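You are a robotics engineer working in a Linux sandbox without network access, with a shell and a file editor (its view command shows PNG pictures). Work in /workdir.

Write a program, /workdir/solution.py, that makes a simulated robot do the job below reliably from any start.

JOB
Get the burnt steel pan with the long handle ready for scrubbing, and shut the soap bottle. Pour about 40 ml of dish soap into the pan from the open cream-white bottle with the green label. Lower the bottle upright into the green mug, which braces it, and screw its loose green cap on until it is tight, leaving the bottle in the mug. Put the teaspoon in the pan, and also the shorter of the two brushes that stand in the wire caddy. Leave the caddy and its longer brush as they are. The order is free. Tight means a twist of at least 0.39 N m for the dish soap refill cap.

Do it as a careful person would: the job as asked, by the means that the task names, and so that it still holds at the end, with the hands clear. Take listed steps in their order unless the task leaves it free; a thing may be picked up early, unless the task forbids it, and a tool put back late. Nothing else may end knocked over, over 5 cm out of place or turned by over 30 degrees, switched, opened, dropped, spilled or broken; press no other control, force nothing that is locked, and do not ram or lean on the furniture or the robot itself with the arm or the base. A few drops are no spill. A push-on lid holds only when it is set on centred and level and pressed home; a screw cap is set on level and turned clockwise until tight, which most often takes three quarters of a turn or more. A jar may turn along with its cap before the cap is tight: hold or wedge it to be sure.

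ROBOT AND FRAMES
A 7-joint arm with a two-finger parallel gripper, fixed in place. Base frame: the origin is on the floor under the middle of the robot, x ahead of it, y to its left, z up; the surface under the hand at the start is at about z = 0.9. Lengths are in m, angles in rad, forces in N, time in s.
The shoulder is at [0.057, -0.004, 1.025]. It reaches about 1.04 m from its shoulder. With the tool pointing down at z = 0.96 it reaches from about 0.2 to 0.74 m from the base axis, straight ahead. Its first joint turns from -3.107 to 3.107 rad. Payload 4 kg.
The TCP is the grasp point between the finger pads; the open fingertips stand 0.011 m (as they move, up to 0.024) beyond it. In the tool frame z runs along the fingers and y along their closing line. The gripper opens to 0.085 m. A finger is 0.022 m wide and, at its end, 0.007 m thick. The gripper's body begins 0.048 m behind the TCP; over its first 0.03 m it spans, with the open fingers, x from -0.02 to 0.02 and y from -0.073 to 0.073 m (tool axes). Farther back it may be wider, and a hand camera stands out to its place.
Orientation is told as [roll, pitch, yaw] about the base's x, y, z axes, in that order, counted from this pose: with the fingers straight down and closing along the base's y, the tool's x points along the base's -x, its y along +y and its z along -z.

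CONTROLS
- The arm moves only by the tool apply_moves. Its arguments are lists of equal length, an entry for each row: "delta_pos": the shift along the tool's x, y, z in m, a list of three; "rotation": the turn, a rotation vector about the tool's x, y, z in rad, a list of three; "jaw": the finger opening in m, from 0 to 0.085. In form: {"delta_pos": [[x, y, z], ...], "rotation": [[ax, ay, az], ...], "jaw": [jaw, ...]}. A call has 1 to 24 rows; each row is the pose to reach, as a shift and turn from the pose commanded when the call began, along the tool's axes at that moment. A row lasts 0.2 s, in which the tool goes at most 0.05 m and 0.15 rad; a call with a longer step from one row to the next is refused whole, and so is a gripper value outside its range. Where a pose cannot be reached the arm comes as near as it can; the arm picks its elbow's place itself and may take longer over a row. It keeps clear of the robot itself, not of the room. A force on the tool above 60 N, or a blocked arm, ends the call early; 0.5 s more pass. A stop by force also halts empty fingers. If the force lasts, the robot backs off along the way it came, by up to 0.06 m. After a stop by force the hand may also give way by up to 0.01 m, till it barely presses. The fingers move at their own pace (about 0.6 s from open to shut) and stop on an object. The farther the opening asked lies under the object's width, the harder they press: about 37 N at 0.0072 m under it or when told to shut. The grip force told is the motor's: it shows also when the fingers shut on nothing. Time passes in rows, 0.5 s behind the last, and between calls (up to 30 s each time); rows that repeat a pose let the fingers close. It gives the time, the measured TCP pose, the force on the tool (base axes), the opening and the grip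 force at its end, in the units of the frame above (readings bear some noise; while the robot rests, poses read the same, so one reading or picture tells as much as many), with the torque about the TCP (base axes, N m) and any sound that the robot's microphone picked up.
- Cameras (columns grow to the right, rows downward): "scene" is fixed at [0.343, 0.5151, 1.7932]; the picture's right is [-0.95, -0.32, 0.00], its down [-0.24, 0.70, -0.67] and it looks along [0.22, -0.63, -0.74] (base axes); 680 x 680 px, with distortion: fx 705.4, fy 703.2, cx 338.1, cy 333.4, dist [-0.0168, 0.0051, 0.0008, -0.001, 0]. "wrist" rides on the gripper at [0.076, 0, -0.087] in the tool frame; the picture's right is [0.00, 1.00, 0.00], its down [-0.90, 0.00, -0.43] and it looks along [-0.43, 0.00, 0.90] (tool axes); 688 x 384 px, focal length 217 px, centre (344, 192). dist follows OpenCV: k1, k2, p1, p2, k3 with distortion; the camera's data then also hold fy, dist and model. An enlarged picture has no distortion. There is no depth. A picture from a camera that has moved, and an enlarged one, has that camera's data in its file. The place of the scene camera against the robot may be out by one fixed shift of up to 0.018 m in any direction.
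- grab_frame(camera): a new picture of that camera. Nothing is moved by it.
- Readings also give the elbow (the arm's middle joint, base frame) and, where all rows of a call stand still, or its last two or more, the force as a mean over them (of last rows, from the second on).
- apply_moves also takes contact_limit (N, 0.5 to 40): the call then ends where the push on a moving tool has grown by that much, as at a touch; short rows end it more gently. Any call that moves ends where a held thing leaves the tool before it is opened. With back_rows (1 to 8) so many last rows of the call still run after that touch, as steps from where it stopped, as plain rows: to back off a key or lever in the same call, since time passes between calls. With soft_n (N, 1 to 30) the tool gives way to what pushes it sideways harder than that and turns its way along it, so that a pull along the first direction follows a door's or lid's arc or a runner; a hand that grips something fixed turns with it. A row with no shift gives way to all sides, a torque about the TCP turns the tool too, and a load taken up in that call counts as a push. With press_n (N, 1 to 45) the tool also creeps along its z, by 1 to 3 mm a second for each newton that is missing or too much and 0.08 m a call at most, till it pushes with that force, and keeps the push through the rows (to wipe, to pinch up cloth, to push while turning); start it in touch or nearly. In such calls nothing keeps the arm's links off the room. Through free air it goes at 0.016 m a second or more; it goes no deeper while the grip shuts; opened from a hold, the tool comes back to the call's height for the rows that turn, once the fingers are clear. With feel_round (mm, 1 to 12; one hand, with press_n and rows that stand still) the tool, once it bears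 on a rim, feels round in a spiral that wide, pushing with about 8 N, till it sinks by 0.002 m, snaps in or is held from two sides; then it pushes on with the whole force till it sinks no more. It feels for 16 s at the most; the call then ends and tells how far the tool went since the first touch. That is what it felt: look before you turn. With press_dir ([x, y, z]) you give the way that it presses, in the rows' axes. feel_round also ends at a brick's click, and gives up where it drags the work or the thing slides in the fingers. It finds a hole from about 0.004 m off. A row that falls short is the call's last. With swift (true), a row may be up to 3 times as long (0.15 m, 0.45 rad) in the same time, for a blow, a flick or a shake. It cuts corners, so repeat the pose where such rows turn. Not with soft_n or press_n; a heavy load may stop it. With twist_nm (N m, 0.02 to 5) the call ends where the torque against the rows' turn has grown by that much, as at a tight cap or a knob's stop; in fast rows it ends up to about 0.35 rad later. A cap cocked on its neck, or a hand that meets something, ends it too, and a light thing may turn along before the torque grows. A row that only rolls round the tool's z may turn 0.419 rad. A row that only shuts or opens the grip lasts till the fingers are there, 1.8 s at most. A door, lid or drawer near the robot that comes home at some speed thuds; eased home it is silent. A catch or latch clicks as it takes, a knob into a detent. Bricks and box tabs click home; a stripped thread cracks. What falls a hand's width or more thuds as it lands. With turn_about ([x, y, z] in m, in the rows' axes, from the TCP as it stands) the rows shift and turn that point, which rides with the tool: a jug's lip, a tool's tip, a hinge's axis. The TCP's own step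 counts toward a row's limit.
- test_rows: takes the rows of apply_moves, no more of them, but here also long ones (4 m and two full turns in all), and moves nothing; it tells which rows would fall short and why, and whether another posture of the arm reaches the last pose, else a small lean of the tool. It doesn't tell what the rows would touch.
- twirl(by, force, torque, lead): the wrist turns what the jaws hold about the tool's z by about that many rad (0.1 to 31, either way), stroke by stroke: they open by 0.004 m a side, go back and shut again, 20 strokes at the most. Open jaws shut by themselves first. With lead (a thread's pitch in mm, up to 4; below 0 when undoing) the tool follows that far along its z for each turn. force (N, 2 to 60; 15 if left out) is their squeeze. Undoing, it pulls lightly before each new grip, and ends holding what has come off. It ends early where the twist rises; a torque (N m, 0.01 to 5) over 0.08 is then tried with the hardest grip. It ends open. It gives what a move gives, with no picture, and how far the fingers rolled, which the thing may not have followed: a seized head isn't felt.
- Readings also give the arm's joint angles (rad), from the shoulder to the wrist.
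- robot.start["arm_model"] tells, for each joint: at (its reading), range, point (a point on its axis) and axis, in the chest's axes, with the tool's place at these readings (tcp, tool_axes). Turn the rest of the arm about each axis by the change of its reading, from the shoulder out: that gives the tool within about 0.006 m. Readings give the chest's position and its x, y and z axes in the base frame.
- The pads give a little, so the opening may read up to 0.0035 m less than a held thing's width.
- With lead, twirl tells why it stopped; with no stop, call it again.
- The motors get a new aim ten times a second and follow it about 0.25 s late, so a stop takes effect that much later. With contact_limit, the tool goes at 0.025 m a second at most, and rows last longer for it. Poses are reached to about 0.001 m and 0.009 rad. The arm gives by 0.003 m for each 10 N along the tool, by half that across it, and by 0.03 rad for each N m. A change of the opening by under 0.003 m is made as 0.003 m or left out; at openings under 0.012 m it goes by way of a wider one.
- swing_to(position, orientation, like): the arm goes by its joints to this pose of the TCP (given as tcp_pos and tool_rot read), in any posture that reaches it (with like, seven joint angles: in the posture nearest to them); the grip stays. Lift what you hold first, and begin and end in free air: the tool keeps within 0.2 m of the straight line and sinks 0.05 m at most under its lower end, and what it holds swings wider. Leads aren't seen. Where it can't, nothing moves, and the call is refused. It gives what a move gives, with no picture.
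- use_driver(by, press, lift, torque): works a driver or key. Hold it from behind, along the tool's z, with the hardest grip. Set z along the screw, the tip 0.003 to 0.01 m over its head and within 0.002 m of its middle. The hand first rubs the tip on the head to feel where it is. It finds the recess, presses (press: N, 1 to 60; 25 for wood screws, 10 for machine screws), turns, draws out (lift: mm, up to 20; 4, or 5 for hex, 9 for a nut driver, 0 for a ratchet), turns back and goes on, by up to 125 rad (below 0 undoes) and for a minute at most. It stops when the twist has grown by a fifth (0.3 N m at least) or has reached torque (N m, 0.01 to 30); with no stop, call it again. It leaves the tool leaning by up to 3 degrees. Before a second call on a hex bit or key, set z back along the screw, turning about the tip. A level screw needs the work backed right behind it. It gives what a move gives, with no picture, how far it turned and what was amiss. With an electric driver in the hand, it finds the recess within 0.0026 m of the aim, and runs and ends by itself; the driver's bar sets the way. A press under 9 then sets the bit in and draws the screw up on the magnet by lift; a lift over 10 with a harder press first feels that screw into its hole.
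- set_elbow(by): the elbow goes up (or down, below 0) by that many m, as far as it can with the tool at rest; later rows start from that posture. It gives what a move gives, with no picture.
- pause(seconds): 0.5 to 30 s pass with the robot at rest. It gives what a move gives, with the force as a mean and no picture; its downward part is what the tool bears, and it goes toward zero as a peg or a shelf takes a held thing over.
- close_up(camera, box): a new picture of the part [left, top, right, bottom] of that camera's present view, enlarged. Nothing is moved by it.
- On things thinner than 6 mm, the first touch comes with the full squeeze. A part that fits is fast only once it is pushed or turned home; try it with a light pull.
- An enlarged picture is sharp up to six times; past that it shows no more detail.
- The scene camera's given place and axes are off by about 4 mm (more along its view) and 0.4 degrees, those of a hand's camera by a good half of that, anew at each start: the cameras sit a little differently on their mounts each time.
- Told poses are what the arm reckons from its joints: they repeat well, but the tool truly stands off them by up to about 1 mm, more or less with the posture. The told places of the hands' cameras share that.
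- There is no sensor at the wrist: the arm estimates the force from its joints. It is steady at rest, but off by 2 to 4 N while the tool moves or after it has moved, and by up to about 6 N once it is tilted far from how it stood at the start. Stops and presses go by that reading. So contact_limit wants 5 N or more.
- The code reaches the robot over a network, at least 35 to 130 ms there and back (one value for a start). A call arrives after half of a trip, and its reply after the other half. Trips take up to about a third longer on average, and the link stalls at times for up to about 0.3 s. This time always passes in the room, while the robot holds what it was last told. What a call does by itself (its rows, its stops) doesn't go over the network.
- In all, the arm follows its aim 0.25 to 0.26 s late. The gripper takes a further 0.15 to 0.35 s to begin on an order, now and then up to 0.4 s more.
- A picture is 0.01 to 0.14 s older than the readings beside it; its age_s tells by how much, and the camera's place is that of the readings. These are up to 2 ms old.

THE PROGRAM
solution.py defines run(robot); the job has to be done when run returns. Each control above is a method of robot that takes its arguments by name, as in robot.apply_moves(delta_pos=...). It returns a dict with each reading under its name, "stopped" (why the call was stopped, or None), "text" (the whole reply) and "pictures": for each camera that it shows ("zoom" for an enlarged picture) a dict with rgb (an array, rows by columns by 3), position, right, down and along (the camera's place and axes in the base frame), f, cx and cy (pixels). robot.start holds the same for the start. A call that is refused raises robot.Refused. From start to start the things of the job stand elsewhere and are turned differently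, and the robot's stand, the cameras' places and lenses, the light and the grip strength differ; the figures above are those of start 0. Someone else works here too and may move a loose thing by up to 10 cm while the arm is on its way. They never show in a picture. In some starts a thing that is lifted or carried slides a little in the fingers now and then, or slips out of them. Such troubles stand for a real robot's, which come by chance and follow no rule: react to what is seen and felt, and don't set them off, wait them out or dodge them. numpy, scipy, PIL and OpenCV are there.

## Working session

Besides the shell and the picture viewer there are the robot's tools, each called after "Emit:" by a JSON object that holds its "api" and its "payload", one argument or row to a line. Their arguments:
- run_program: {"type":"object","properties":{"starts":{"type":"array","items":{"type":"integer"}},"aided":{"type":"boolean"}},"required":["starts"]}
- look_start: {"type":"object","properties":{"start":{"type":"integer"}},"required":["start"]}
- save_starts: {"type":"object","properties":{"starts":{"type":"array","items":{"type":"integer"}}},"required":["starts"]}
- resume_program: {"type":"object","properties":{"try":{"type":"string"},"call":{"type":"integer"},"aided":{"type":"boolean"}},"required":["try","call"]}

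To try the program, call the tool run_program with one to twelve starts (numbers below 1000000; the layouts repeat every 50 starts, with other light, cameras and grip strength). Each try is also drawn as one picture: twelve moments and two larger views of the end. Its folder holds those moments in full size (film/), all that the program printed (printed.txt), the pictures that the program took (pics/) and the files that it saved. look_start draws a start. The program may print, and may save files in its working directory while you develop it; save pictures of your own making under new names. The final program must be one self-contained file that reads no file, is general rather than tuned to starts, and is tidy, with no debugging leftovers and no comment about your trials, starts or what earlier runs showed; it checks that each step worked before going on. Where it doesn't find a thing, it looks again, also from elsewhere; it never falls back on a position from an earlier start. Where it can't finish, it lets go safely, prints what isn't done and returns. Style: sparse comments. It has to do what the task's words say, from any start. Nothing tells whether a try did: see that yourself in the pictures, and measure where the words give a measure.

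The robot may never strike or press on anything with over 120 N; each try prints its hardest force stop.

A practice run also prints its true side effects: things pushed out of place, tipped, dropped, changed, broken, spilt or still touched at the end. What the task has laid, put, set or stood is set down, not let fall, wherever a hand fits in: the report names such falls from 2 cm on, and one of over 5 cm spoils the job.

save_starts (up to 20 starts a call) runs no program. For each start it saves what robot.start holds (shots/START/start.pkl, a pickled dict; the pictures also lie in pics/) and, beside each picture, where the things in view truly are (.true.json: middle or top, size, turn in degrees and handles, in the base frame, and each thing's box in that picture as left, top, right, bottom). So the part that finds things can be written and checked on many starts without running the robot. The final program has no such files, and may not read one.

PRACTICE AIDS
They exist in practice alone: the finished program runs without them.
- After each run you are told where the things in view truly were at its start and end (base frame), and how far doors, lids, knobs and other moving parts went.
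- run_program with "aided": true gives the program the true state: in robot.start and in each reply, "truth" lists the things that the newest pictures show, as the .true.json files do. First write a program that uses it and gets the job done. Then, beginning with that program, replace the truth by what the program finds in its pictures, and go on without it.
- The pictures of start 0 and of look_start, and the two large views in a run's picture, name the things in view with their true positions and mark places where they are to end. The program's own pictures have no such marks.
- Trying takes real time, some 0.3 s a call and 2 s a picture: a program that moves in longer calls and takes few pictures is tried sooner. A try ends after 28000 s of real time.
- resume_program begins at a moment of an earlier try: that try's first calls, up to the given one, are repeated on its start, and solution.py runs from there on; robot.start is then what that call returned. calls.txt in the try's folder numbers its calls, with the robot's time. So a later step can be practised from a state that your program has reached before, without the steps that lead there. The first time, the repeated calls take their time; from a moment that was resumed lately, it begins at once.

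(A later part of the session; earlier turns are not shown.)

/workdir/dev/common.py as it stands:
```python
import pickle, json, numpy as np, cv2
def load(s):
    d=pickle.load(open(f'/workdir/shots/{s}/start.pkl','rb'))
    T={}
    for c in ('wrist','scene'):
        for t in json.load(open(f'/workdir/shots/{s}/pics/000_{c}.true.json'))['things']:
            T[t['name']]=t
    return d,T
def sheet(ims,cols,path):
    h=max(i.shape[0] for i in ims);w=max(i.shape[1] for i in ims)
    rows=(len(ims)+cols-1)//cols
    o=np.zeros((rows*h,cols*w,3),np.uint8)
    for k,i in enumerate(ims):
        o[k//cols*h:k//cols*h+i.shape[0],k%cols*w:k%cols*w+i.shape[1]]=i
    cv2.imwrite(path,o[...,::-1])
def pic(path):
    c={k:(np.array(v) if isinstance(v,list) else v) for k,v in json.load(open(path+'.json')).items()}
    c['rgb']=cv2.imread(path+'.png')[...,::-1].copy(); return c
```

View /workdir/view/a.png

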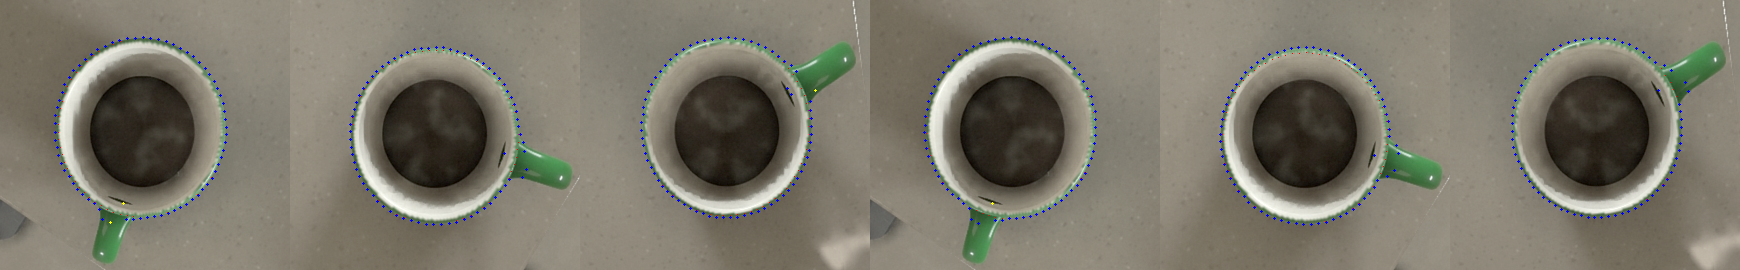

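```bash
cd /workdir/dev; grep -B9 -m1 TROUBLE /workdir/runs/025_start35/log.txt | cut -c1-260; echo; grep "brush" /workdir/runs/025_start3/log.txt | sed -n 9,15p | cut -c1-260;  for r in 28 40; do grep "brush/feel" -A4 /workdir/runs/025_start$r/log.txt | cut -c1-220; done; cat fake.py | head -50; cat bx.sh x2.py
```

```text
71 107.5 apply_moves soap/lift p[-0.0064, -0.43, 1.143] w0.0640 F[0.9, 0.4, -3.5]   bottle[-0.007, -0.43, 1.12] y-79 t0
72 115.3 apply_moves soap/pour/move p[0.4833, -0.6267, 1.1377] w0.0640 F[1.4, -1.2, -2.8]   bottle[0.483, -0.627, 1.109] y-37 t4
73 0.0 close_up soap/pour/regard_bottle/held_mouth/close_up pNone w0.0000 FNone   
  held [-7.8  1.  -0.9]
74 118.3 apply_moves soap/pour/carry:pan/move p[0.4948, -0.5747, 1.1085] w0.0640 F[1.3, -0.8, -2.3]   bottle[0.496, -0.559, 1.084] y-32 t34
75 0.0 close_up soap/pour/carry:pan/moved:pan/glance:pan/close_up pNone w0.0000 FNone   
76 0.0 grab_frame soap/pour/carry:pan/moved:pan/frame pNone w0.0000 FNone   
77 120.6 apply_moves soap/pour/carry:pan/move p[0.499, -0.5543, 1.086] w0.0640 F[1.5, -0.6, -2.3]   bottle[0.502, -0.529, 1.074] y-22 t67
78 122.7 apply_moves soap/pour/tip/move p[0.4998, -0.5514, 1.0986] w0.0640 F[1.6, -0.7, -3.5]   bottle[0.504, -0.524, 1.092] y-17 t78
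  TROUBLE soap the arm did not get to its pose None

195 302.1 apply_moves brush/grip p[0.6847, 0.2287, 0.9977] w0.0454 F[-2.0, 1.6, 0.4]   
196 302.9 apply_moves brush/move p[0.6966, 0.2297, 1.0058] w0.0454 F[-1.3, 1.3, 0.2]   
197 0.0 close_up brush/close_up pNone w0.0000 FNone   
198 306.5 apply_moves brush/feel/go p[0.7651, 0.2288, 1.0009] w0.0454 F[-3.6, 0.9, 2.8]   wire[0.806, 0.183, 0.958] y-90 t1 long[0.81, 0.24, 1.03] y145 t6
199 307.2 apply_moves brush/settle/go p[0.7654, 0.2288, 1.0009] w0.0454 F[-4.9, 0.5, 4.1]   brush[0.763, 0.235, 1.004] y129 t5
200 308.6 apply_moves brush/grip p[0.7658, 0.2303, 1.0009] w0.0245 F[-1.6, 2.9, 3.9]   brush[0.765, 0.238, 0.997] y101 t23 wire[0.807, 0.179, 0.958] y-91 t1 long[0.811, 0.235, 1.03] y144 t7
201 310.0 apply_moves brush/grip p[0.7677, 0.2263, 1.0019] w0.0158 F[-0.1, 0.1, 5.3]   brush[0.766, 0.234, 1.001] y102 t15 long[0.811, 0.236, 1.03] y144 t8
177 277.9 apply_moves brush/feel/go p[0.7656, 0.2297, 1.0006] w0.0451 F[4.5, 4.4, 5.5]   brush[0.764, 0.236, 1.004] y129 t5 wire[0.806, 0.183, 0.958] y-90 t1 long[0.811, 0.24, 1.03] y145 t6
178 279.3 apply_moves brush/grip p[0.765, 0.2287, 1.0003] w0.0244 F[6.8, 3.5, 4.1]   
179 280.7 apply_moves brush/grip p[0.7658, 0.2291, 1.0008] w0.0163 F[3.7, 3.3, 5.5]   brush[0.764, 0.237, 1.004] y128 t5 wire[0.806, 0.185, 0.958] y-91 t1 long[0.811, 0.241, 1.03] y145 t7
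180 284.1 apply_moves brush/lift p[0.7577, 0.2345, 1.0659] w0.0163 F[3.4, 3.7, 1.9]   brush[0.756, 0.243, 1.069] y127 t8
181 0.0 grab_frame brush/frame pNone w0.0000 FNone   brush[0.756, 0.243, 1.068] y127 t8
219 339.4 apply_moves brush/feel/go p[0.815, 0.1285, 1.0001] w0.0453 F[-1.0, -1.8, -0.1]   brush[0.813, 0.135, 1.004] y130 t5
220 341.0 apply_moves brush/grip p[0.8157, 0.1296, 1.0002] w0.0243 F[-1.2, -1.2, 0.6]   
221 342.4 apply_moves brush/grip p[0.8156, 0.1294, 1.0003] w0.0165 F[-1.4, -1.9, 0.5]   brush[0.813, 0.136, 1.004] y130 t5
222 346.0 apply_moves brush/lift p[0.8064, 0.1341, 1.0663] w0.0165 F[-1.0, -2.0, -2.1]   brush[0.804, 0.14, 1.07] y129 t7 long[0.86, 0.14, 1.03] y146 t7
223 0.0 grab_frame brush/frame pNone w0.0000 FNone   
import sys,time,glob,traceback
from common import *
exec(''.join(open(f).read() for f in sorted(glob.glob('src/[a-g]_*.py'))))
from tplan import setup as _s
log=say=lambda *a:None
def one(s,shake=0):
    W0,a0=_s(s%50);Rb=a0.robot;J=Job(Rb);a=J.arm;W=J.world;W.at,W.facing,W.inward=dict(W0.at),W0.facing,W0.inward;E=J.eyes
    note=''
    if s>=50:
        rng=np.random.default_rng(s);n=['bottle','cap','spoon','mug','pan'][s//50%5];old=W.at.pop(n);r=dict(bottle=.033,cap=.02,spoon=.04,mug=.045,pan=.07)[n]
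        for _ in range(200):
            p=old+rng.uniform(0.04,0.1)*heading(rng.uniform(0,6.3))
            if W.clearance(np.array([[*(p+0.02*UP),r]]),('counter',))>0.01 and (p-W0.at['cap'])@np.cross(UP,W.inward)<0.05 and (p-W0.at['caddy'])@W.inward>-0.56: break
        else: p=old
        W.at[n]=p;note=n+str((p-old)[:2].round(2))
    S=dict(t=0,short=0,V=290.)
    def swing(q,splits=2): S['t']+=1+np.abs(q-a.q).max()*2;a.q=q;a.p,a.R=a.model.forward(q)[:2];return True
    def rows(poses,**k):
        S['t']+=0.5+0.2*len(poses)
        a.width=a.jaw or dict(bottle=.065,cap=.036,spoon=.007,brush=.016,caddy=.016)[S['name']]
        for p,R in poses:
            q=a.model.follow(a.q,p,R)
            if q is None: S['short']+=1;return
            a.q=q;a.p,a.R=a.model.forward(q)[:2]
        a.torque=np.array([0,0,0.5]) if k.get('press_n')==45 and (a.q[6]-S.setdefault('q7',a.q[6]))**2>4 else np.zeros(3)
    a.swing=swing;a.rows=rows;a.wait=lambda t:None
    E.ahead=a.model.radial(W.at['pan'])+0.4
    for f in ('frame','close_up'): setattr(E,f,lambda *a,**k:None)
    def check(name,*x,**k): S['name']=name;return True
    E.check=E.measure=check;E.moved=lambda n:False;E.bottle_in_mug=E.cap_on_bottle=lambda:True;E.held_cap=lambda u,*a:u;E.held_mouth=lambda g:(g,None)
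    J.gauge=lambda *x:290-J.poured
    exec(open('fake_more.py').read(),dict(globals(),**locals()))
    o=[]
    def survey():
        for ol in OUTLOOKS: E.outlook(*ol)
    for st in [survey]+[getattr(E,n,None) or getattr(J,n) for n in 'calibrate soap set_cap tighten spoon brush'.split()]:
        t=time.time();t0=S['t']
        try: st();o.append('%d/%.0f'%(S['t']-t0,time.time()-t))
        except Trouble as e: o.append('[%s %s %s]'%(st.__name__,e,'/'.join(f.name for f in traceback.extract_tb(e.__traceback__)[2:])));a.load=None
    return ' '.join([str(s),note,*o,'short %d'%S['short'] if S['short'] else ''])
if __name__=='__main__':
    from multiprocessing import Pool
    for l in Pool(2).imap(one,eval(sys.argv[1])):
        if len(sys.argv)<3 or '[' in l.split(' ',2)[2].split('] ',1)[-1] or 'short' in l or ' [' in l: print(l,flush=True)
cat src/[a-g]_*.py $1 rec.py $2 | sed 's/self.lens = robot.start\["pictures"\]\["wrist"\]/self.lens = dict(f=217.2,cx=344,cy=192,rgb=np.zeros((384,688,3)))/' > ../solution.py

def run(robot):
    J=Job(robot);a=J.arm;a.jaw=0.0;W=J.world
    J.eyes.frame('scene');J.eyes.locate_all(None);del W.at['bottle']
    if SINK: W.at['pan']=np.array([0.58,-0.17,0.9]);del W.facing['pan']
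    H=Hold(0.072*Hold.SQUARE,Hold.SQUARE);a.load=H.spheres()
    way,st=J.plan.pour(H,1.6);a.trace(way)
    def gauge():
        a.go(*way[-1]);a.wait(1.0)
        v=J.eyes.close_up(a.p+a.R@H.mouth,0.025,False);m=near_mouth(v,a.p+a.R@H.mouth,a.R@H.axis,0.006)
        l=soap_level(v,m,a.R@H.axis)
        return l and round(millilitres(l),1)
    V=gauge();print(V)
    for E,n in DOSES:
        ang=brim_angle(V-E)
        a.trace([H.tipped(*st,x) for x in np.linspace(0,brim_angle(V),16)[1:]]);t0=a.time;a.go(*H.tipped(*st,ang));t1=a.time
        real=np.arccos((a.R@H.axis)[2])
        a.rows([(a.p,a.R)]*n+[H.tipped(*st,x) for x in np.linspace(ang,1.0,6)[1:]]);t2=a.time
        a.trace([H.tipped(*st,x) for x in np.linspace(1.0,0,10)[1:]])
        V2=gauge()
        print(E,n,'real',(V-capacity(real)).round(1),round(t1-t0,2),round(t2-t1,2),V2,round(V-V2,1));V=V2
```

```bash
cd /workdir/dev; cat trel.py; for r in 025_start7 025_start3 025_start28 025_start40 025_start14; do echo $r; python trel.py $r 2>&1 | cut -c1-900 | tail -4; done
```

```text
import re,sys,glob,numpy as np
for r in sys.argv[1:]:
  for f in sorted(glob.glob('/workdir/runs/%s*/log.txt'%r)):
    Y={};tot=0;last=None;seq=[];b0=None;bt=0;bl=None
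    for l in open(f):
        for n,y in re.findall(r'(bottle|cap|mug)\[[^]]*\] y(-?\d+)',l): Y[n]=int(y)
        if 'cap on' in l: last=Y['cap']-Y['bottle'];tot=0;bl=Y['bottle'];bt=0;m0=Y['mug']
        if last is not None:
            d=(last-(Y['cap']-Y['bottle'])+60)%360-60;tot+=d;last=Y['cap']-Y['bottle'];bt+=(bl-Y['bottle']+180)%360-180;bl=Y['bottle']
        if l.startswith('  twist '): seq.append((tot,bt,float(l.split()[1])))
    if seq:
        free=[s[2] for s in seq if s[0]<tot-30]
        k=len(free);print(f.split('/')[-2],'total',tot,'bottle',bt,'mug',(m0-Y['mug']+180)%360-180,'free %.2f %.2f'%(np.mean(free),np.std(free)),' '.join('%d/%d/%.2f'%s for s in seq[k:k+12]))
025_start7
025_start7 total 351 bottle 693 mug 105 free -0.10 0.07 324/3/-0.10 332/3/-0.11 339/4/0.17 344/6/0.27 348/10/0.21 349/16/0.34 350/22/0.28 351/29/0.25 350/37/0.34 350/44/0.30 350/51/0.20 350/58/0.41
025_start3
025_start3 total 349 bottle 36 mug 11 free -0.02 0.07 325/4/0.04 332/5/0.05 339/5/0.23 345/6/0.35 348/8/0.25 348/10/0.35 349/11/0.22 349/13/0.28 349/15/0.40 348/17/0.39 348/18/0.36 349/19/0.23
025_start28
025_start28 total 349 bottle 12 mug 5 free 0.05 0.06 326/3/0.19 334/3/0.09 340/4/0.27 347/5/0.45 350/7/0.46 350/9/0.47 349/12/0.34
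025_start40
025_start40 total 347 bottle 15 mug 8 free 0.05 0.10 318/2/-0.05 326/2/-0.03 334/2/0.27 340/3/0.25 345/4/0.54 347/8/0.63 347/12/0.54 347/14/0.50
025_start14
```

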